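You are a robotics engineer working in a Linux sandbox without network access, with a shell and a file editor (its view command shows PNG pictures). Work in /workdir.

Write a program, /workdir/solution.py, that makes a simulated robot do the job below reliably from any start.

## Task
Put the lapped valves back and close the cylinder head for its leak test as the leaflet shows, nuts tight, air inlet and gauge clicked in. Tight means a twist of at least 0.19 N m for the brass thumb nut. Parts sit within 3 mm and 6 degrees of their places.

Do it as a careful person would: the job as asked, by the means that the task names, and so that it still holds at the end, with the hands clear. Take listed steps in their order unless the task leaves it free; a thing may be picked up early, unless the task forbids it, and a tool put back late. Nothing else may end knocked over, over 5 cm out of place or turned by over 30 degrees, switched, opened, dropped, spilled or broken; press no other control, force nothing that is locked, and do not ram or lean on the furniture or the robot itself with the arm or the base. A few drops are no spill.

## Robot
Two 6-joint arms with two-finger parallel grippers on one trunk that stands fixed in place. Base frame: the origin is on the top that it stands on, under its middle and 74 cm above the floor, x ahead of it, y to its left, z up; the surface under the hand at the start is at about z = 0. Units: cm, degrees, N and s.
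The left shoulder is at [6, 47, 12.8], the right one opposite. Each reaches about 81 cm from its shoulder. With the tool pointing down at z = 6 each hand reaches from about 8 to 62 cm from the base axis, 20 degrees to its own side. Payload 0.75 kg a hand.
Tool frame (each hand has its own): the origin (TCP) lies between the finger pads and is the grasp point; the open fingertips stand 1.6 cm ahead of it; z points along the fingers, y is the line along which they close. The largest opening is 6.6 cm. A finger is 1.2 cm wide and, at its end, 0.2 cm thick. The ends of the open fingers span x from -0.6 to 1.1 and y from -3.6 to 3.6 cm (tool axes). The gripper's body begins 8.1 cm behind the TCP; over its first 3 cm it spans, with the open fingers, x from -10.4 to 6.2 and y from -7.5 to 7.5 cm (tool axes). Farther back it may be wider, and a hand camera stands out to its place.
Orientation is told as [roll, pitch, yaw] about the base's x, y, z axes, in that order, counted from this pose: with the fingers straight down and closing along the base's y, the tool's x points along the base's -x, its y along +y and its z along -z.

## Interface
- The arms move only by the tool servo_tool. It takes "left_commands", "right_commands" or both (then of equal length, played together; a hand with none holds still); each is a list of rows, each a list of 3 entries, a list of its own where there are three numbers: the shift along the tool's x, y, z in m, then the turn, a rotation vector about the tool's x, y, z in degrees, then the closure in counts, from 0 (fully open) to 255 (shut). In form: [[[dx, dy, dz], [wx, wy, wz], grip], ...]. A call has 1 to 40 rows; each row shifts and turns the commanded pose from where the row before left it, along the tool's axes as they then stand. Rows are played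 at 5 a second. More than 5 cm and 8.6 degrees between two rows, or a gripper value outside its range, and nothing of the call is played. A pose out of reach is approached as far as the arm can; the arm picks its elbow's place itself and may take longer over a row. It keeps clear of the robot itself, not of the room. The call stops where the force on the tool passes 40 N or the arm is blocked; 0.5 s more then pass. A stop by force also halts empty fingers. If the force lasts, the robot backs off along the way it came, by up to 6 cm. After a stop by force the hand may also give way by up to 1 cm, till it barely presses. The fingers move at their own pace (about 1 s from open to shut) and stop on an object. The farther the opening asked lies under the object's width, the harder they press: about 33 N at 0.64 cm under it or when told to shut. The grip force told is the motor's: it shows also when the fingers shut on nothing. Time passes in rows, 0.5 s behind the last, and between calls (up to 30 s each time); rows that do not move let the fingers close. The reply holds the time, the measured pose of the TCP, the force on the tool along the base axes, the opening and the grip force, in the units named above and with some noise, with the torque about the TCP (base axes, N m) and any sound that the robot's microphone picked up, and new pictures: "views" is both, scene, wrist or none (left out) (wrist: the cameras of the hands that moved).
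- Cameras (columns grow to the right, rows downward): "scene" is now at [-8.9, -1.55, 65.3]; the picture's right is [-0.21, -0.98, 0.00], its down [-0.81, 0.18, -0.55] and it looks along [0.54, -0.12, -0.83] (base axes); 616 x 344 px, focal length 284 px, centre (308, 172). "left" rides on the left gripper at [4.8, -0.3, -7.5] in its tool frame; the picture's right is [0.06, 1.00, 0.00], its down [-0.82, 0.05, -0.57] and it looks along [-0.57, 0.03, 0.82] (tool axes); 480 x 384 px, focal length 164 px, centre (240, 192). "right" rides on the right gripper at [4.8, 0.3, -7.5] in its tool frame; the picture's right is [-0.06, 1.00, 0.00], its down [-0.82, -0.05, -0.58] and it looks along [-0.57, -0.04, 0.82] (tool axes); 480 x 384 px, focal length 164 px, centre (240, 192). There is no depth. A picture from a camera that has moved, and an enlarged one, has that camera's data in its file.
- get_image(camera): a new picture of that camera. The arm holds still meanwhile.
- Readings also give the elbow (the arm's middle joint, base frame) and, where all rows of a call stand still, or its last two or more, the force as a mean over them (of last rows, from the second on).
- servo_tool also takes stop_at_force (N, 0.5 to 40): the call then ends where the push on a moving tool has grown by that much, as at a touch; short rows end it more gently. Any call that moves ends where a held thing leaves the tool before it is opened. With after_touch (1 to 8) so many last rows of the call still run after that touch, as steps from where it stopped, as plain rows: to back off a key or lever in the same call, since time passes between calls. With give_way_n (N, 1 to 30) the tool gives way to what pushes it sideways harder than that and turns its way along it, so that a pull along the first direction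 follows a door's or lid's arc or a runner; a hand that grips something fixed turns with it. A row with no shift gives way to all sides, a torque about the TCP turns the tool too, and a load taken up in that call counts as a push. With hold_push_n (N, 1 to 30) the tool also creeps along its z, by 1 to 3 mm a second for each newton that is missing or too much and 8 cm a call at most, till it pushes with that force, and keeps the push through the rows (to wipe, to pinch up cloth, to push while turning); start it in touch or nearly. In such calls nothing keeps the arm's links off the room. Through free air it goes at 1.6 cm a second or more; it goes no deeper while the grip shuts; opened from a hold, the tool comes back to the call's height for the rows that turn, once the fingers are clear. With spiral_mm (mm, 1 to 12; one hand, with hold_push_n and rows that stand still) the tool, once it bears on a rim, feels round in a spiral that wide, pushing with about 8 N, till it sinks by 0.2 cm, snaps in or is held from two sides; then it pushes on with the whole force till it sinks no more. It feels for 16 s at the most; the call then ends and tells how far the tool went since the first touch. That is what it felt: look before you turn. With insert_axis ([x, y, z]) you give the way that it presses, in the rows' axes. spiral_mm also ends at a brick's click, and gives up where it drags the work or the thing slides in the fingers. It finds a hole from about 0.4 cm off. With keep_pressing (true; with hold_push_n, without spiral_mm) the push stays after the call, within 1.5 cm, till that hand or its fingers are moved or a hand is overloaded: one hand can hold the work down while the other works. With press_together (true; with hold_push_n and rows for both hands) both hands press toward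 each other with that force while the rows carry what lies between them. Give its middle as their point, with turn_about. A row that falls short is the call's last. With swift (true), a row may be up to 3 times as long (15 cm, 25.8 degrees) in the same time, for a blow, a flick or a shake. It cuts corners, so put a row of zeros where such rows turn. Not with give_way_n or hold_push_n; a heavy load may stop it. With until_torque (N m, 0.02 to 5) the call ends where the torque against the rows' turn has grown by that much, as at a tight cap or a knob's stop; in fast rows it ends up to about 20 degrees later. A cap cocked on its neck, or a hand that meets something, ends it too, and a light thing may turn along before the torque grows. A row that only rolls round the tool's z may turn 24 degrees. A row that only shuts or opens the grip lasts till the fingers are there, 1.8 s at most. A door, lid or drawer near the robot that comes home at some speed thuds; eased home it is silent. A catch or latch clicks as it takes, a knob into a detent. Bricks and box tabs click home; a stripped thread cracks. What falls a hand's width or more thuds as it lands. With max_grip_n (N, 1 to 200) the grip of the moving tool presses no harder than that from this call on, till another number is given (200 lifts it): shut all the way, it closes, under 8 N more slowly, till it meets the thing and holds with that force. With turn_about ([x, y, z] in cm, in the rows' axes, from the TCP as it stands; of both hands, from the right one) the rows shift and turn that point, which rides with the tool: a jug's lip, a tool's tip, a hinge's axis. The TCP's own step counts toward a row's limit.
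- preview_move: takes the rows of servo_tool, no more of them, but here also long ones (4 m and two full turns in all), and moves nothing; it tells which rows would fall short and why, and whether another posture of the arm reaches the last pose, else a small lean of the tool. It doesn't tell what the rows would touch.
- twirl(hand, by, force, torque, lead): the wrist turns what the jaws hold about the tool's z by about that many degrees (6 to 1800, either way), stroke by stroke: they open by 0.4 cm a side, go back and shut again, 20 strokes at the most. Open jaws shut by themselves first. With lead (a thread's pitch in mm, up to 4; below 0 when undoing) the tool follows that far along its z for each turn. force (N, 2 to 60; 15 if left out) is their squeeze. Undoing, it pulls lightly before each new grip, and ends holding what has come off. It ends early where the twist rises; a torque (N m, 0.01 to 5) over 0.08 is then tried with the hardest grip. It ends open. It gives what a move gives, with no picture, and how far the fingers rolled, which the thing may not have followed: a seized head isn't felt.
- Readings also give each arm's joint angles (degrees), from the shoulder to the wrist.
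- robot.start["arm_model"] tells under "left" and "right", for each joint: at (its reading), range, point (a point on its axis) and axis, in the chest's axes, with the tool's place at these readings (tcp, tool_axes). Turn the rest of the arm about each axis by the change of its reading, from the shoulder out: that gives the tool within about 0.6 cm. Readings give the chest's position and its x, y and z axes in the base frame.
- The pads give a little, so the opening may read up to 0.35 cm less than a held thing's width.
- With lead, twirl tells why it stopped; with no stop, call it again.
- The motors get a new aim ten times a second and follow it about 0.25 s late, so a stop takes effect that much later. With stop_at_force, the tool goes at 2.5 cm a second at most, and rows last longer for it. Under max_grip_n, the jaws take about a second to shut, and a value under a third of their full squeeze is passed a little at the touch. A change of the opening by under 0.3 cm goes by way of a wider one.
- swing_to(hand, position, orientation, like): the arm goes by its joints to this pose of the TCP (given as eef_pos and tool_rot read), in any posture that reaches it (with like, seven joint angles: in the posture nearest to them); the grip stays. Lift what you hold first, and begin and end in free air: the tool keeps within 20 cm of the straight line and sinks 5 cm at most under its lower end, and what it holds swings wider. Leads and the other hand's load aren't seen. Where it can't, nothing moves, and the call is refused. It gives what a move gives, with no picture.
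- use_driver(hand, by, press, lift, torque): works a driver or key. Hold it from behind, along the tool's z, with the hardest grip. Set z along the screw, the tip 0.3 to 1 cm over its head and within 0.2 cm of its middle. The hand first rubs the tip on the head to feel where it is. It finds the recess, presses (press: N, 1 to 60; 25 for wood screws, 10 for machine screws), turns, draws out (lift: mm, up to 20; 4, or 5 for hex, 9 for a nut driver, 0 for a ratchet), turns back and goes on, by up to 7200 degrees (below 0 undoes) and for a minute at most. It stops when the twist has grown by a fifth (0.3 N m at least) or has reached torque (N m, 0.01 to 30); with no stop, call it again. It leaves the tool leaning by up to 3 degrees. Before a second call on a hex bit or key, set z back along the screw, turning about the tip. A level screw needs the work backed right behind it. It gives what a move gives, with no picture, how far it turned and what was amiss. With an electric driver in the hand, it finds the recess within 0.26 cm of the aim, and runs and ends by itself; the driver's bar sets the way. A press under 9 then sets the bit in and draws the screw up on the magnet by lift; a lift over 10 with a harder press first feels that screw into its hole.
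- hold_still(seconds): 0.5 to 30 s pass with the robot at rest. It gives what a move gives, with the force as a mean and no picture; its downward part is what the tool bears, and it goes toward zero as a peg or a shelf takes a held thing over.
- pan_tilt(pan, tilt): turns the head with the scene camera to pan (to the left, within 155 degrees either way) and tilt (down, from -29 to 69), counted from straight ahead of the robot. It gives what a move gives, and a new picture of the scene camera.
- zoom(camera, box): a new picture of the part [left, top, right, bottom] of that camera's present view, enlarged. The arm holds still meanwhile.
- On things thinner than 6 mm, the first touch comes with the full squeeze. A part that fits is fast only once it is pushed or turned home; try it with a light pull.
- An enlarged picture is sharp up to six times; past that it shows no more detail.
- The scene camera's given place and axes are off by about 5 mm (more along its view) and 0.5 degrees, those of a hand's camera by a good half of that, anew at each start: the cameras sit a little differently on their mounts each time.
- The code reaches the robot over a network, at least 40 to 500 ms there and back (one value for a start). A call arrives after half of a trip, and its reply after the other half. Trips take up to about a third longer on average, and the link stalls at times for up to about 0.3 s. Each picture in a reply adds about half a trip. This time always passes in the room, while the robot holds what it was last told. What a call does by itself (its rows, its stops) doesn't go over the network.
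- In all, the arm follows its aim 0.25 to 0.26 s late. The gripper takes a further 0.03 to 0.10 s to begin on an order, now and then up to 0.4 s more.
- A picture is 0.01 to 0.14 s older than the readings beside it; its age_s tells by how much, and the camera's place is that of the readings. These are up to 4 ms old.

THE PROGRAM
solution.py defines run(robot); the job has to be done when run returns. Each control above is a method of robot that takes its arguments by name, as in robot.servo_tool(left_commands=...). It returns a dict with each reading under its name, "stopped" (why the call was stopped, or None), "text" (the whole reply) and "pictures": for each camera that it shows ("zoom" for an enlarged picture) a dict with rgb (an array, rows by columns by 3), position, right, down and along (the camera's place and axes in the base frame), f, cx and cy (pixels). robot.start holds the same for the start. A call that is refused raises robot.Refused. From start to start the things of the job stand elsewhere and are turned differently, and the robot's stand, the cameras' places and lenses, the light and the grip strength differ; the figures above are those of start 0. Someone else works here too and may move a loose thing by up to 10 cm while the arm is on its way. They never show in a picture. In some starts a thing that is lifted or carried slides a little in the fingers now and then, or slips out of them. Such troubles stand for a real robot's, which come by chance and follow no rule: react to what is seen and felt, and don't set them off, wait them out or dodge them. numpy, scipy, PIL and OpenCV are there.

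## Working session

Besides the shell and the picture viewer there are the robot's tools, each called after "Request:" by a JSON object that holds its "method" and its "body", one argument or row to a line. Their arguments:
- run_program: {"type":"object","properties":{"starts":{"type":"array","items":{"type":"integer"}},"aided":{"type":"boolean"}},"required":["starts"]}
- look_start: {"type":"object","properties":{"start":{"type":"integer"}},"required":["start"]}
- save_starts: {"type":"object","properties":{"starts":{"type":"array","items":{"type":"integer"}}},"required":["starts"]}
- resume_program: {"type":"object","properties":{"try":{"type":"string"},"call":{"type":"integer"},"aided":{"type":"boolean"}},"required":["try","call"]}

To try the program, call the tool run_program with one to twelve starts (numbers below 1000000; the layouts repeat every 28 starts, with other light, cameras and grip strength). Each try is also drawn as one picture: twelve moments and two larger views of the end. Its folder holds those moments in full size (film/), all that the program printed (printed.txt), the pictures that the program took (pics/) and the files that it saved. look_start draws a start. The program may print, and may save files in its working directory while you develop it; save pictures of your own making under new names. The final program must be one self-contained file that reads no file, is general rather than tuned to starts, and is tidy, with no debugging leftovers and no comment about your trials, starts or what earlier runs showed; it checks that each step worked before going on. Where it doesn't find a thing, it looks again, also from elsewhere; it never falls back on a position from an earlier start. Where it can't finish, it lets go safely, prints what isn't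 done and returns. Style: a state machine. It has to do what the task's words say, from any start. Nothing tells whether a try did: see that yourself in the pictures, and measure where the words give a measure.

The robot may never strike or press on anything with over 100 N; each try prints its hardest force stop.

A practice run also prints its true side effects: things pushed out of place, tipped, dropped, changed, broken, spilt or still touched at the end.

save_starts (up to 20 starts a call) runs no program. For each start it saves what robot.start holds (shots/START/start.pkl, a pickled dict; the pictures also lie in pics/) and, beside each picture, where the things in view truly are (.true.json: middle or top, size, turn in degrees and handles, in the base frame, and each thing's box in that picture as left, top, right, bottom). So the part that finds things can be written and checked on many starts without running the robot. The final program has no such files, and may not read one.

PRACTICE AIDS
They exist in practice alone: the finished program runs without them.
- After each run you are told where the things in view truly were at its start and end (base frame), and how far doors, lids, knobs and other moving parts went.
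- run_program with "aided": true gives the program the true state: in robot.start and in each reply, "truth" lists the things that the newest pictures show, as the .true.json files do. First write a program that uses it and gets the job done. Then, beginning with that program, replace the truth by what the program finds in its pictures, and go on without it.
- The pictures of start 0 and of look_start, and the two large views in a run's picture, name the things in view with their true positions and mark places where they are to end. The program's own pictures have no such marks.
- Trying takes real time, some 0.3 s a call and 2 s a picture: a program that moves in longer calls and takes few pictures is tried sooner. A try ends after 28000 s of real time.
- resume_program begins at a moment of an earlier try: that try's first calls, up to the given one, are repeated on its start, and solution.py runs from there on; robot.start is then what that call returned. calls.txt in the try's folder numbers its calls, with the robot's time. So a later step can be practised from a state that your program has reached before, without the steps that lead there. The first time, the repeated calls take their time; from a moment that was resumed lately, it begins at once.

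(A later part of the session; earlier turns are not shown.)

Request:
{"method": "run_program", "body": {
  "starts": [32,33,34,35,36,37,38,39,40,41,42,43],
  "aided": true
}}

```text
start 32: the program ran to its end; ended at 6 s after 15 calls; force stops 0; side effects: none; picture: runs/026_start32/film.png
truly, at the start (base frame, cm): large lapped valve middle [7.0, -13.9, 0.7], turned -29.0 degrees; small lapped valve middle [19.4, -1.3, 1.0], turned 45.0 degrees; hollow dowel middle [16.0, -10.1, 1.0], turned 11.0 degrees; hollow dowel middle [44.5, 3.9, 1.0], turned -48.0 degrees; red rubber seal middle [44.3, -11.5, 1.4], turned -83.0 degrees; blue test plate middle [44.4, -32.8, 1.4], turned -6.0 degrees; brass thumb nut middle [24.2, -45.9, 2.4], turned 158.0 degrees; brass thumb nut middle [41.1, -43.6, 1.6], turned -55.0 degrees; brass thumb nut middle [27.2, -35.7, 1.6], turned 133.0 degrees; brass thumb nut middle [30.6, -12.5, 1.6], turned -37.0 degrees; yellow air inlet middle [47.5, -24.6, 2.2], turned -106.0 degrees; pressure gauge middle [16.3, -31.1, 2.1], turned -54.0 degrees; nut board middle [24.5, -45.8, 0.9], turned -91.0 degrees; black lamp surround middle [46.5, 36.0, 0.7], turned -90.0 degrees; white roller middle [32.3, -58.6, 1.6], turned -180.0 degrees; long reflector middle [36.5, 29.4, 1.0], turned -90.0 degrees
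truly, at the end (base frame, cm): large lapped valve middle [7.0, -13.9, 0.7], turned -29.0 degrees; small lapped valve middle [19.4, -1.3, 1.0], turned 45.0 degrees; hollow dowel middle [16.0, -10.1, 1.0], turned 11.0 degrees; hollow dowel middle [44.5, 3.9, 1.0], turned -48.0 degrees; red rubber seal middle [44.3, -11.5, 1.4], turned -83.0 degrees; blue test plate middle [44.4, -32.8, 1.4], turned -6.0 degrees; brass thumb nut middle [24.2, -45.9, 2.4], turned 158.0 degrees; brass thumb nut middle [41.1, -43.6, 1.6], turned -55.0 degrees; brass thumb nut middle [27.2, -35.7, 1.6], turned 133.0 degrees; brass thumb nut middle [30.6, -12.5, 1.6], turned -37.0 degrees; yellow air inlet middle [47.5, -24.6, 2.2], turned -106.0 degrees; pressure gauge middle [16.3, -31.1, 2.1], turned -54.0 degrees; new blue roller middle [23.3, -63.0, 1.6], turned -180.0 degrees; new blue roller middle [23.3, -58.6, 1.6], turned -180.0 degrees; new blue roller middle [23.3, -67.4, 1.6], turned -180.0 degrees; white roller middle [32.3, -63.0, 1.6], turned -180.0 degrees

start 33: the program ran to its end; ended at 7 s after 15 calls; force stops 0; side effects: none; picture: runs/026_start33/film.png
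truly, at the start (base frame, cm): large lapped valve middle [16.0, 8.3, 0.7], turned -108.0 degrees; small lapped valve middle [48.2, 8.5, 0.6], turned 87.0 degrees; hollow dowel middle [46.5, -1.6, 1.0], turned 173.0 degrees; hollow dowel middle [49.1, -5.2, 1.0], turned 59.0 degrees; red rubber seal middle [38.0, 6.7, 1.4], turned -90.0 degrees; blue test plate middle [44.3, -30.6, 1.4], turned 64.0 degrees; brass thumb nut middle [48.2, -17.5, 1.6], turned -179.0 degrees; brass thumb nut middle [11.1, -14.3, 1.6], turned -47.0 degrees; brass thumb nut middle [39.9, -41.8, 1.6], turned 39.0 degrees; brass thumb nut middle [29.5, -28.8, 1.6], turned -67.0 degrees; yellow air inlet middle [40.8, -9.0, 2.2], turned 148.0 degrees; pressure gauge middle [38.3, -17.7, 1.5], turned 76.0 degrees; black lamp surround middle [46.5, 46.0, 0.7], turned -90.0 degrees; long reflector middle [36.5, 39.4, 1.0], turned -90.0 degrees; nut board middle [24.5, -37.2, 0.9], turned -92.0 degrees; white roller middle [32.3, -48.6, 1.6], turned 180.0 degrees
truly, at the end (base frame, cm): large lapped valve middle [16.0, 8.3, 0.7], turned -108.0 degrees; small lapped valve middle [48.2, 8.5, 0.6], turned 87.0 degrees; hollow dowel middle [46.5, -1.6, 1.0], turned 173.0 degrees; hollow dowel middle [49.1, -5.2, 1.0], turned 59.0 degrees; red rubber seal middle [38.0, 6.7, 1.4], turned -90.0 degrees; blue test plate middle [44.3, -30.6, 1.4], turned 64.0 degrees; brass thumb nut middle [48.2, -17.5, 1.6], turned -179.0 degrees; brass thumb nut middle [11.1, -14.3, 1.6], turned -47.0 degrees; brass thumb nut middle [39.9, -41.8, 1.6], turned 39.0 degrees; brass thumb nut middle [29.5, -28.8, 1.6], turned -67.0 degrees; yellow air inlet middle [40.8, -9.0, 2.2], turned 148.0 degrees; pressure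 gauge middle [38.3, -17.7, 1.5], turned 76.0 degrees; new blue roller middle [23.3, -57.4, 1.6], turned 180.0 degrees; new blue roller middle [23.3, -53.0, 1.6], turned 180.0 degrees; white roller middle [32.3, -57.4, 1.6], turned 180.0 degrees; spacer ring middle [26.5, -68.0, 0.6], turned -90.0 degrees

start 34: the program ran to its end; ended at 11 s after 15 calls; force stops 0; side effects: none; picture: runs/026_start34/film.png
truly, at the start (base frame, cm): large lapped valve middle [44.4, -7.3, 0.7], turned -141.0 degrees; small lapped valve middle [12.5, -2.4, 0.6], turned 167.0 degrees; hollow dowel middle [24.0, 6.2, 1.8], turned 114.0 degrees; hollow dowel middle [18.9, -1.3, 1.0], turned 26.0 degrees; red rubber seal middle [37.8, 5.1, 1.4], turned -90.0 degrees; blue test plate middle [43.8, -30.2, 1.4], turned 62.0 degrees; brass thumb nut middle [40.0, -43.0, 1.6], turned 116.0 degrees; brass thumb nut middle [44.5, -13.5, 1.6], turned -143.0 degrees; brass thumb nut middle [9.9, -33.3, 1.6], turned 51.0 degrees; brass thumb nut middle [50.0, -6.5, 1.6], turned 170.0 degrees; yellow air inlet middle [52.7, -41.3, 2.2], turned -45.0 degrees; pressure gauge middle [18.2, -16.1, 2.5], turned -108.0 degrees; valve block middle [26.1, 10.6, 1.6], turned -89.0 degrees; seal rest middle [37.6, 4.1, 0.6], turned -90.0 degrees; orange indicator bulb middle [30.5, 22.0, 2.9], turned -90.0 degrees; clear stop bulb middle [25.0, 22.0, 3.1], turned -90.0 degrees
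truly, at the end (base frame, cm): large lapped valve middle [44.4, -7.3, 0.7], turned -141.0 degrees; small lapped valve middle [12.5, -2.4, 0.6], turned 167.0 degrees; hollow dowel middle [24.0, 6.2, 1.8], turned 114.0 degrees; hollow dowel middle [18.9, -1.3, 1.0], turned 26.0 degrees; red rubber seal middle [37.8, 5.1, 1.4], turned -90.0 degrees; blue test plate middle [43.8, -30.2, 1.4], turned 62.0 degrees; brass thumb nut middle [40.0, -43.0, 1.6], turned 116.0 degrees; brass thumb nut middle [44.5, -13.5, 1.6], turned -143.0 degrees; brass thumb nut middle [9.9, -33.3, 1.6], turned 51.0 degrees; brass thumb nut middle [50.0, -6.5, 1.6], turned 170.0 degrees; yellow air inlet middle [52.7, -41.3, 2.2], turned -45.0 degrees; pressure gauge middle [18.2, -16.1, 2.5], turned -108.0 degrees; new blue roller middle [23.3, -57.4, 1.6], turned -180.0 degrees; new blue roller middle [23.3, -53.0, 1.6], turned -180.0 degrees; white roller middle [32.3, -57.4, 1.6], turned -180.0 degrees; spacer ring middle [26.5, -68.0, 0.6], turned -90.0 degrees

start 35: the program ran to its end; ended at 15 s after 14 calls; force stops 0; side effects: none; picture: runs/026_start35/film.png
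truly, at the start (base frame, cm): large lapped valve middle [31.0, 8.3, 0.7], turned 170.0 degrees; small lapped valve middle [40.9, -8.5, 0.6], turned 120.0 degrees; red rubber seal middle [40.9, 7.4, 1.4], turned -90.0 degrees; blue test plate middle [43.6, -30.1, 1.4], turned 171.0 degrees; brass thumb nut middle [16.2, -18.0, 1.6], turned 92.0 degrees; brass thumb nut middle [15.2, -27.6, 1.6], turned 72.0 degrees; brass thumb nut middle [45.4, -44.8, 1.6], turned 99.0 degrees; brass thumb nut middle [13.2, -1.9, 1.6], turned -53.0 degrees; yellow air inlet middle [41.7, -14.7, 2.2], turned 147.0 degrees; pressure gauge middle [26.6, -25.4, 1.8], turned -18.0 degrees; valve block middle [24.2, 8.2, 1.6], turned -94.0 degrees; seal rest middle [40.7, 6.4, 0.6], turned -90.0 degrees; clear stop bulb middle [25.0, 22.0, 3.1], turned -90.0 degrees; orange indicator bulb middle [30.5, 22.0, 2.9], turned -90.0 degrees; nut board middle [27.3, -34.6, 0.9], turned -90.0 degrees; push rivet middle [36.2, 22.0, 1.7], turned -90.0 degrees
truly, at the end (base frame, cm): large lapped valve middle [31.0, 8.3, 0.7], turned 170.0 degrees; small lapped valve middle [40.9, -8.5, 0.6], turned 120.0 degrees; red rubber seal middle [40.9, 7.4, 1.4], turned -90.0 degrees; blue test plate middle [43.6, -30.1, 1.4], turned 171.0 degrees; brass thumb nut middle [16.2, -18.0, 1.6], turned 92.0 degrees; brass thumb nut middle [15.2, -27.6, 1.6], turned 72.0 degrees; brass thumb nut middle [45.4, -44.8, 1.6], turned 99.0 degrees; brass thumb nut middle [13.2, -1.9, 1.6], turned -53.0 degrees; pressure gauge middle [26.6, -25.4, 1.8], turned -18.0 degrees; new blue roller middle [23.3, -57.4, 1.6], turned -180.0 degrees; new blue roller middle [23.3, -53.0, 1.6], turned -180.0 degrees;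 white roller middle [32.3, -57.4, 1.6], turned -180.0 degrees; spacer ring middle [26.5, -68.0, 0.6], turned -90.0 degrees; white roller middle [32.3, -53.0, 1.6], turned -180.0 degrees; new blue roller middle [23.3, -48.6, 1.6], turned -180.0 degrees; pulley nut middle [33.0, -68.0, 0.7], turned -90.0 degrees

start 36: the program ran to its end; ended at 12 s after 14 calls; force stops 0; side effects: none; picture: runs/026_start36/film.png
truly, at the start (base frame, cm): large lapped valve middle [23.9, 21.4, 0.7], turned 92.0 degrees; small lapped valve middle [15.5, -8.3, 0.6], turned 6.0 degrees; hollow dowel middle [18.8, 21.5, 1.0], turned 149.0 degrees; hollow dowel middle [19.7, -10.0, 1.0], turned 119.0 degrees; red rubber seal middle [41.4, 12.6, 1.4], turned -70.0 degrees; blue test plate middle [47.2, -2.6, 1.4], turned -97.0 degrees; brass thumb nut middle [42.0, -13.6, 1.6], turned -113.0 degrees; brass thumb nut middle [9.1, -23.9, 1.6], turned 141.0 degrees; brass thumb nut middle [38.9, -7.4, 1.6], turned 57.0 degrees; brass thumb nut middle [46.6, -31.7, 1.6], turned 26.0 degrees; yellow air inlet middle [38.7, -14.4, 0.7], turned -92.0 degrees; pressure gauge middle [11.4, 1.6, 2.5], turned 171.0 degrees; valve block middle [24.8, 11.5, 1.6], turned -90.0 degrees; nut board middle [27.3, -29.6, 0.9], turned -90.0 degrees; white roller middle [32.3, -43.6, 1.6], turned -180.0 degrees; worn brown roller middle [41.3, -43.6, 1.6], turned -180.0 degrees
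truly, at the end (base frame, cm): large lapped valve middle [23.9, 21.4, 0.7], turned 92.0 degrees; small lapped valve middle [15.5, -8.3, 0.6], turned 6.0 degrees; hollow dowel middle [18.8, 21.5, 1.0], turned 149.0 degrees; hollow dowel middle [19.7, -10.0, 1.0], turned 119.0 degrees; red rubber seal middle [41.4, 12.6, 1.4], turned -70.0 degrees; blue test plate middle [47.2, -2.6, 1.4], turned -97.0 degrees; brass thumb nut middle [42.0, -13.6, 1.6], turned -113.0 degrees; brass thumb nut middle [9.1, -23.9, 1.6], turned 141.0 degrees; brass thumb nut middle [38.9, -7.4, 1.6], turned 57.0 degrees; brass thumb nut middle [46.6, -31.7, 1.6], turned 26.0 degrees; yellow air inlet middle [38.7, -14.4, 0.7], turned -92.0 degrees; pressure gauge middle [11.4, 1.6, 2.5], turned 171.0 degrees; spacer ring middle [26.5, -63.0, 0.6], turned -90.0 degrees; new blue roller middle [23.3, -52.4, 1.6], turned -180.0 degrees; white roller middle [32.3, -52.4, 1.6], turned -180.0 degrees; pulley nut middle [33.0, -63.0, 0.7], turned -90.0 degrees

start 37: the program ran to its end; ended at 14 s after 14 calls; force stops 0; side effects: none; picture: runs/026_start37/film.png
truly, at the start (base frame, cm): large lapped valve middle [6.3, -16.1, 0.7], turned 64.0 degrees; small lapped valve middle [10.2, -2.4, 0.6], turned 135.0 degrees; red rubber seal middle [41.9, 7.2, 1.4], turned -77.0 degrees; blue test plate middle [45.3, -34.4, 1.4], turned -166.0 degrees; brass thumb nut middle [12.2, -31.3, 1.6], turned 74.0 degrees; brass thumb nut middle [25.0, -51.1, 2.2], turned -179.0 degrees; brass thumb nut middle [50.5, -42.8, 1.6], turned 80.0 degrees; brass thumb nut middle [27.8, -33.0, 2.4], turned 180.0 degrees; yellow air inlet middle [17.7, -39.3, 2.2], turned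 140.0 degrees; pressure gauge middle [41.4, -5.6, 2.5], turned 121.0 degrees; nut board middle [29.5, -34.1, 0.9], turned -94.0 degrees; long reflector middle [36.5, 39.4, 1.0], turned -90.0 degrees; white roller middle [29.1, -50.9, 1.6], turned 174.0 degrees; new blue roller middle [20.1, -50.0, 1.6], turned 174.0 degrees; worn brown roller middle [38.0, -51.8, 1.6], turned 174.0 degrees; white roller middle [28.6, -55.3, 1.6], turned 174.0 degrees
truly, at the end (base frame, cm): large lapped valve middle [6.3, -16.1, 0.7], turned 64.0 degrees; small lapped valve middle [10.2, -2.4, 0.6], turned 135.0 degrees; red rubber seal middle [41.9, 7.2, 1.4], turned -77.0 degrees; blue test plate middle [45.3, -34.4, 1.4], turned -166.0 degrees; brass thumb nut middle [12.2, -31.3, 1.6], turned 74.0 degrees; brass thumb nut middle [25.0, -51.1, 2.2], turned -179.0 degrees; brass thumb nut middle [50.5, -42.8, 1.6], turned 80.0 degrees; brass thumb nut middle [27.8, -33.0, 2.4], turned 180.0 degrees; yellow air inlet middle [17.7, -39.3, 2.2], turned 140.0 degrees; pressure gauge middle [41.4, -5.6, 2.5], turned 121.0 degrees; white roller middle [28.2, -59.7, 1.6], turned 174.0 degrees; new blue roller middle [19.2, -58.7, 1.6], turned 174.0 degrees; white roller middle [28.6, -55.3, 1.6], turned 174.0 degrees; new blue roller middle [19.7, -54.3, 1.6], turned 174.0 degrees; spacer ring middle [26.5, -68.0, 0.6], turned -90.0 degrees; white roller middle [29.1, -50.9, 1.6], turned 174.0 degrees

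start 38: the program ran to its end; ended at 8 s after 15 calls; force stops 0; side effects: none; picture: runs/026_start38/film.png
truly, at the start (base frame, cm): large lapped valve middle [11.5, 0.3, 0.7], turned 89.0 degrees; small lapped valve middle [30.7, -25.4, 0.6], turned -68.0 degrees; hollow dowel middle [46.5, -8.1, 1.0], turned 127.0 degrees; hollow dowel middle [40.9, -21.9, 1.0], turned -126.0 degrees; red rubber seal middle [42.7, 9.6, 1.4], turned -64.0 degrees; blue test plate middle [44.7, -30.8, 1.4], turned 177.0 degrees; brass thumb nut middle [15.8, -9.9, 1.6], turned 48.0 degrees; brass thumb nut middle [37.5, -39.5, 1.6], turned 73.0 degrees; brass thumb nut middle [46.8, -13.8, 1.6], turned 126.0 degrees; brass thumb nut middle [9.7, -20.5, 1.6], turned 167.0 degrees; yellow air inlet middle [20.6, -36.9, 3.0], turned -137.0 degrees; pressure gauge middle [36.7, -13.2, 2.5], turned 55.0 degrees; white roller middle [32.3, -48.6, 1.6], turned -180.0 degrees; white roller middle [32.3, -53.0, 1.6], turned -180.0 degrees; worn brown roller middle [41.3, -48.6, 1.6], turned -180.0 degrees; worn brown roller middle [41.3, -53.0, 1.6], turned -180.0 degrees
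truly, at the end (base frame, cm): large lapped valve middle [11.5, 0.3, 0.7], turned 89.0 degrees; small lapped valve middle [30.7, -25.4, 0.6], turned -68.0 degrees; hollow dowel middle [46.5, -8.1, 1.0], turned 127.0 degrees; red rubber seal middle [42.7, 9.6, 1.4], turned -64.0 degrees; blue test plate middle [44.7, -30.8, 1.4], turned 177.0 degrees; brass thumb nut middle [15.8, -9.9, 1.6], turned 48.0 degrees; brass thumb nut middle [37.5, -39.5, 1.6], turned 73.0 degrees; brass thumb nut middle [46.8, -13.8, 1.6], turned 126.0 degrees; brass thumb nut middle [9.7, -20.5, 1.6], turned 167.0 degrees; yellow air inlet middle [20.6, -36.9, 3.0], turned -137.0 degrees; pressure gauge middle [36.7, -13.2, 2.5], turned 55.0 degrees; new blue roller middle [23.3, -57.4, 1.6], turned -180.0 degrees; new blue roller middle [23.3, -53.0, 1.6], turned -180.0 degrees; white roller middle [32.3, -57.4, 1.6], turned -180.0 degrees; spacer ring middle [26.5, -68.0, 0.6], turned -90.0 degrees; white roller middle [32.3, -53.0, 1.6], turned -180.0 degrees

start 39: the program ran to its end; ended at 12 s after 14 calls; force stops 0; side effects: none; picture: runs/026_start39/film.png
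truly, at the start (base frame, cm): large lapped valve middle [12.3, 9.5, 0.7], turned 50.0 degrees; small lapped valve middle [12.4, -6.9, 0.6], turned 148.0 degrees; hollow dowel middle [40.6, -7.3, 1.0], turned -90.0 degrees; hollow dowel middle [42.5, -0.9, 1.0], turned 162.0 degrees; red rubber seal middle [38.6, 7.6, 1.4], turned -90.0 degrees; blue test plate middle [41.4, -32.9, 1.4], turned -73.0 degrees; brass thumb nut middle [50.4, -24.7, 1.6], turned 8.0 degrees; brass thumb nut middle [7.4, -29.4, 1.6], turned -22.0 degrees; brass thumb nut middle [52.1, -41.1, 1.6], turned -89.0 degrees; brass thumb nut middle [45.3, -13.6, 1.6], turned 94.0 degrees; yellow air inlet middle [41.3, -15.8, 2.2], turned 15.0 degrees; pressure gauge middle [48.7, -5.3, 2.5], turned -152.0 degrees; valve block middle [21.2, 7.9, 1.6], turned -62.0 degrees; seal rest middle [38.3, 6.6, 0.6], turned -90.0 degrees; nut board middle [27.3, -34.6, 0.9], turned -90.0 degrees; orange indicator bulb middle [30.5, 22.0, 2.9], turned -90.0 degrees
truly, at the end (base frame, cm): large lapped valve middle [12.3, 9.5, 0.7], turned 50.0 degrees; small lapped valve middle [12.4, -6.9, 0.6], turned 148.0 degrees; hollow dowel middle [42.5, -0.9, 1.0], turned 162.0 degrees; red rubber seal middle [38.6, 7.6, 1.4], turned -90.0 degrees; blue test plate middle [41.4, -32.9, 1.4], turned -73.0 degrees; brass thumb nut middle [50.4, -24.7, 1.6], turned 8.0 degrees; brass thumb nut middle [7.4, -29.4, 1.6], turned -22.0 degrees; brass thumb nut middle [52.1, -41.1, 1.6], turned -89.0 degrees; brass thumb nut middle [45.3, -13.6, 1.6], turned 94.0 degrees; yellow air inlet middle [41.3, -15.8, 2.2], turned 15.0 degrees; pressure gauge middle [48.7, -5.3, 2.5], turned -152.0 degrees; new blue roller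 middle [23.3, -57.4, 1.6], turned -180.0 degrees; new blue roller middle [23.3, -53.0, 1.6], turned -180.0 degrees; white roller middle [32.3, -57.4, 1.6], turned -180.0 degrees; spacer ring middle [26.5, -68.0, 0.6], turned -90.0 degrees; white roller middle [32.3, -53.0, 1.6], turned -180.0 degrees

start 40: the program ran to its end; ended at 8 s after 14 calls; force stops 0; side effects: none; picture: runs/026_start40/film.png
truly, at the start (base frame, cm): large lapped valve middle [48.0, -3.3, 0.7], turned 61.0 degrees; small lapped valve middle [42.2, -11.9, 0.6], turned -170.0 degrees; hollow dowel middle [37.7, -12.8, 1.0], turned -120.0 degrees; hollow dowel middle [33.3, -19.5, 1.0], turned -73.0 degrees; red rubber seal middle [40.1, 14.6, 1.4], turned -84.0 degrees; blue test plate middle [43.6, -22.2, 1.4], turned -88.0 degrees; brass thumb nut middle [45.0, -33.2, 1.6], turned -138.0 degrees; brass thumb nut middle [14.5, -23.6, 1.6], turned -123.0 degrees; brass thumb nut middle [9.5, -27.7, 1.6], turned -84.0 degrees; brass thumb nut middle [47.4, 4.4, 1.6], turned 123.0 degrees; yellow air inlet middle [7.6, -8.2, 2.2], turned 38.0 degrees; pressure gauge middle [37.7, 1.1, 2.5], turned -31.0 degrees; nut board middle [27.3, -29.6, 0.9], turned -90.0 degrees; long reflector middle [36.5, 44.4, 1.0], turned -90.0 degrees; orange indicator bulb middle [30.5, 32.0, 2.9], turned -90.0 degrees; clear stop bulb middle [25.0, 32.0, 3.1], turned -90.0 degrees
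truly, at the end (base frame, cm): large lapped valve middle [48.0, -3.3, 0.7], turned 61.0 degrees; small lapped valve middle [42.2, -11.9, 0.6], turned -170.0 degrees; red rubber seal middle [40.1, 14.6, 1.4], turned -84.0 degrees; blue test plate middle [43.6, -22.2, 1.4], turned -88.0 degrees; brass thumb nut middle [45.0, -33.2, 1.6], turned -138.0 degrees; brass thumb nut middle [14.5, -23.6, 1.6], turned -123.0 degrees; brass thumb nut middle [9.5, -27.7, 1.6], turned -84.0 degrees; brass thumb nut middle [47.4, 4.4, 1.6], turned 123.0 degrees; yellow air inlet middle [7.6, -8.2, 2.2], turned 38.0 degrees; pressure gauge middle [37.7, 1.1, 2.5], turned -31.0 degrees; spacer ring middle [26.5, -63.0, 0.6], turned -90.0 degrees; new blue roller middle [23.3, -52.4, 1.6], turned -180.0 degrees; pulley nut middle [33.0, -63.0, 0.7], turned -90.0 degrees; white roller middle [32.3, -52.4, 1.6], turned -180.0 degrees; new blue roller middle [23.3, -48.0, 1.6], turned -180.0 degrees; white roller middle [32.3, -48.0, 1.6], turned -180.0 degrees

start 41: the program ran to its end; ended at 12 s after 14 calls; force stops 0; side effects: none; picture: runs/026_start41/film.png
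truly, at the start (base frame, cm): large lapped valve middle [34.7, 1.4, 1.6], turned 51.0 degrees; small lapped valve middle [7.1, 6.9, 0.6], turned 156.0 degrees; hollow dowel middle [38.6, -5.7, 1.0], turned -145.0 degrees; hollow dowel middle [51.1, 2.7, 1.0], turned 113.0 degrees; red rubber seal middle [38.9, 15.4, 1.4], turned -105.0 degrees; blue test plate middle [42.9, -32.1, 1.4], turned 90.0 degrees; brass thumb nut middle [24.7, 2.1, 1.6], turned -165.0 degrees; brass thumb nut middle [9.4, -35.4, 1.2], turned 162.0 degrees; brass thumb nut middle [38.2, -23.2, 1.6], turned 136.0 degrees; brass thumb nut middle [16.5, -2.2, 1.6], turned 9.0 degrees; yellow air inlet middle [40.0, -12.9, 2.2], turned 115.0 degrees; pressure gauge middle [49.5, -8.1, 2.5], turned 127.0 degrees; valve block middle [24.9, 11.5, 1.6], turned -90.0 degrees; clear stop bulb middle [25.0, 27.0, 3.1], turned -90.0 degrees; orange indicator bulb middle [30.5, 27.0, 2.9], turned -90.0 degrees; seal rest middle [38.4, 14.5, 0.6], turned -105.0 degrees
truly, at the end (base frame, cm): large lapped valve middle [34.7, 1.4, 1.6], turned 51.0 degrees; small lapped valve middle [7.1, 6.9, 0.6], turned 156.0 degrees; hollow dowel middle [38.6, -5.7, 1.0], turned -145.0 degrees; hollow dowel middle [51.1, 2.7, 1.0], turned 113.0 degrees; red rubber seal middle [38.9, 15.4, 1.4], turned -105.0 degrees; blue test plate middle [42.9, -32.1, 1.4], turned 90.0 degrees; brass thumb nut middle [24.7, 2.1, 1.6], turned -165.0 degrees; brass thumb nut middle [9.4, -35.4, 1.2], turned 162.0 degrees; brass thumb nut middle [38.2, -23.2, 1.6], turned 136.0 degrees; brass thumb nut middle [16.5, -2.2, 1.6], turned 9.0 degrees; yellow air inlet middle [40.0, -12.9, 2.2], turned 115.0 degrees; pressure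 gauge middle [49.5, -8.1, 2.5], turned 127.0 degrees; spacer ring middle [26.5, -63.0, 0.6], turned -90.0 degrees; new blue roller middle [23.3, -52.4, 1.6], turned 180.0 degrees; pulley nut middle [33.0, -63.0, 0.7], turned -90.0 degrees; white roller middle [32.3, -52.4, 1.6], turned 180.0 degrees

start 42: the program ran to its end; ended at 11 s after 15 calls; force stops 0; side effects: none; picture: runs/026_start42/film.png
truly, at the start (base frame, cm): large lapped valve middle [31.7, 15.7, 0.7], turned 61.0 degrees; small lapped valve middle [13.4, -15.5, 0.6], turned 43.0 degrees; hollow dowel middle [14.7, -2.0, 1.0], turned 121.0 degrees; red rubber seal middle [36.7, 5.6, 1.4], turned -75.0 degrees; blue test plate middle [43.8, -9.5, 1.4], turned -122.0 degrees; brass thumb nut middle [43.7, -39.3, 1.6], turned 45.0 degrees; brass thumb nut middle [4.7, -28.9, 1.6], turned 24.0 degrees; brass thumb nut middle [40.1, -22.5, 1.6], turned -11.0 degrees; brass thumb nut middle [46.1, -20.0, 1.6], turned -99.0 degrees; yellow air inlet middle [17.9, -10.3, 0.7], turned -92.0 degrees; pressure gauge middle [43.0, -31.9, 2.5], turned 97.0 degrees; valve block middle [24.8, 6.5, 1.6], turned -90.0 degrees; seal rest middle [36.7, 4.6, 0.6], turned -75.0 degrees; orange indicator bulb middle [30.5, 22.0, 2.9], turned -90.0 degrees; clear stop bulb middle [25.0, 22.0, 3.1], turned -90.0 degrees; nut board middle [27.3, -34.6, 0.9], turned -90.0 degrees
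truly, at the end (base frame, cm): large lapped valve middle [31.7, 15.7, 0.7], turned 61.0 degrees; small lapped valve middle [13.4, -15.5, 0.6], turned 43.0 degrees; hollow dowel middle [10.6, 8.4, 1.0], turned -11.0 degrees; red rubber seal middle [36.7, 5.6, 1.4], turned -75.0 degrees; blue test plate middle [43.8, -9.5, 1.4], turned -122.0 degrees; brass thumb nut middle [43.7, -39.3, 1.6], turned 45.0 degrees; brass thumb nut middle [4.7, -28.9, 1.6], turned 24.0 degrees; brass thumb nut middle [40.1, -22.5, 1.6], turned -11.0 degrees; brass thumb nut middle [46.1, -20.0, 1.6], turned -99.0 degrees; yellow air inlet middle [17.9, -10.3, 0.7], turned -92.0 degrees; pressure gauge middle [43.0, -31.9, 2.5], turned 97.0 degrees; new blue roller middle [23.3, -57.4, 1.6], turned -180.0 degrees; new blue roller middle [23.3, -53.0, 1.6], turned -180.0 degrees; white roller middle [32.3, -57.4, 1.6], turned -180.0 degrees; spacer ring middle [26.5, -68.0, 0.6], turned -90.0 degrees; white roller middle [32.3, -53.0, 1.6], turned -180.0 degrees

start 43: the program ran to its end; ended at 8 s after 15 calls; force stops 0; side effects: none; picture: runs/026_start43/film.png
truly, at the start (base frame, cm): large lapped valve middle [15.1, -4.1, 0.7], turned -66.0 degrees; small lapped valve middle [35.9, -12.0, 1.4], turned 68.0 degrees; hollow dowel middle [13.1, -14.6, 1.0], turned -55.0 degrees; hollow dowel middle [22.0, 12.2, 1.0], turned -135.0 degrees; red rubber seal middle [38.6, 5.0, 1.4], turned -106.0 degrees; blue test plate middle [46.0, -26.7, 1.4], turned 100.0 degrees; brass thumb nut middle [39.6, -43.9, 1.6], turned -132.0 degrees; brass thumb nut middle [41.7, -17.1, 1.6], turned 97.0 degrees; brass thumb nut middle [34.7, -49.6, 1.6], turned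 -44.0 degrees; brass thumb nut middle [49.0, -41.5, 1.6], turned -18.0 degrees; yellow air inlet middle [41.3, -7.0, 2.2], turned 165.0 degrees; pressure gauge middle [41.0, -34.8, 2.1], turned -42.0 degrees; black lamp surround middle [46.5, 41.0, 0.7], turned -90.0 degrees; nut board middle [27.3, -39.6, 0.9], turned -90.0 degrees; long reflector middle [36.5, 34.4, 1.0], turned -90.0 degrees; tail lamp leaflet middle [63.6, 41.0, 13.3], turned -90.0 degrees
truly, at the end (base frame, cm): large lapped valve middle [15.1, -4.1, 0.7], turned -66.0 degrees; small lapped valve middle [35.9, -12.0, 1.4], turned 68.0 degrees; hollow dowel middle [13.1, -14.6, 1.0], turned -55.0 degrees; hollow dowel middle [22.0, 12.2, 1.0], turned -135.0 degrees; red rubber seal middle [38.6, 5.0, 1.4], turned -106.0 degrees; blue test plate middle [46.0, -26.7, 1.4], turned 100.0 degrees; brass thumb nut middle [39.6, -43.9, 1.6], turned -132.0 degrees; brass thumb nut middle [41.7, -17.1, 1.6], turned 97.0 degrees; brass thumb nut middle [34.7, -49.6, 1.6], turned -44.0 degrees; brass thumb nut middle [49.0, -41.5, 1.6], turned -18.0 degrees; yellow air inlet middle [41.3, -7.0, 2.2], turned 165.0 degrees; pressure gauge middle [41.0, -34.8, 2.1], turned -42.0 degrees; new blue roller middle [23.3, -62.4, 1.6], turned -180.0 degrees; new blue roller middle [23.3, -58.0, 1.6], turned -180.0 degrees; new blue roller middle [23.3, -53.6, 1.6], turned -180.0 degrees; white roller middle [32.3, -62.4, 1.6], turned -180.0 degrees
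```

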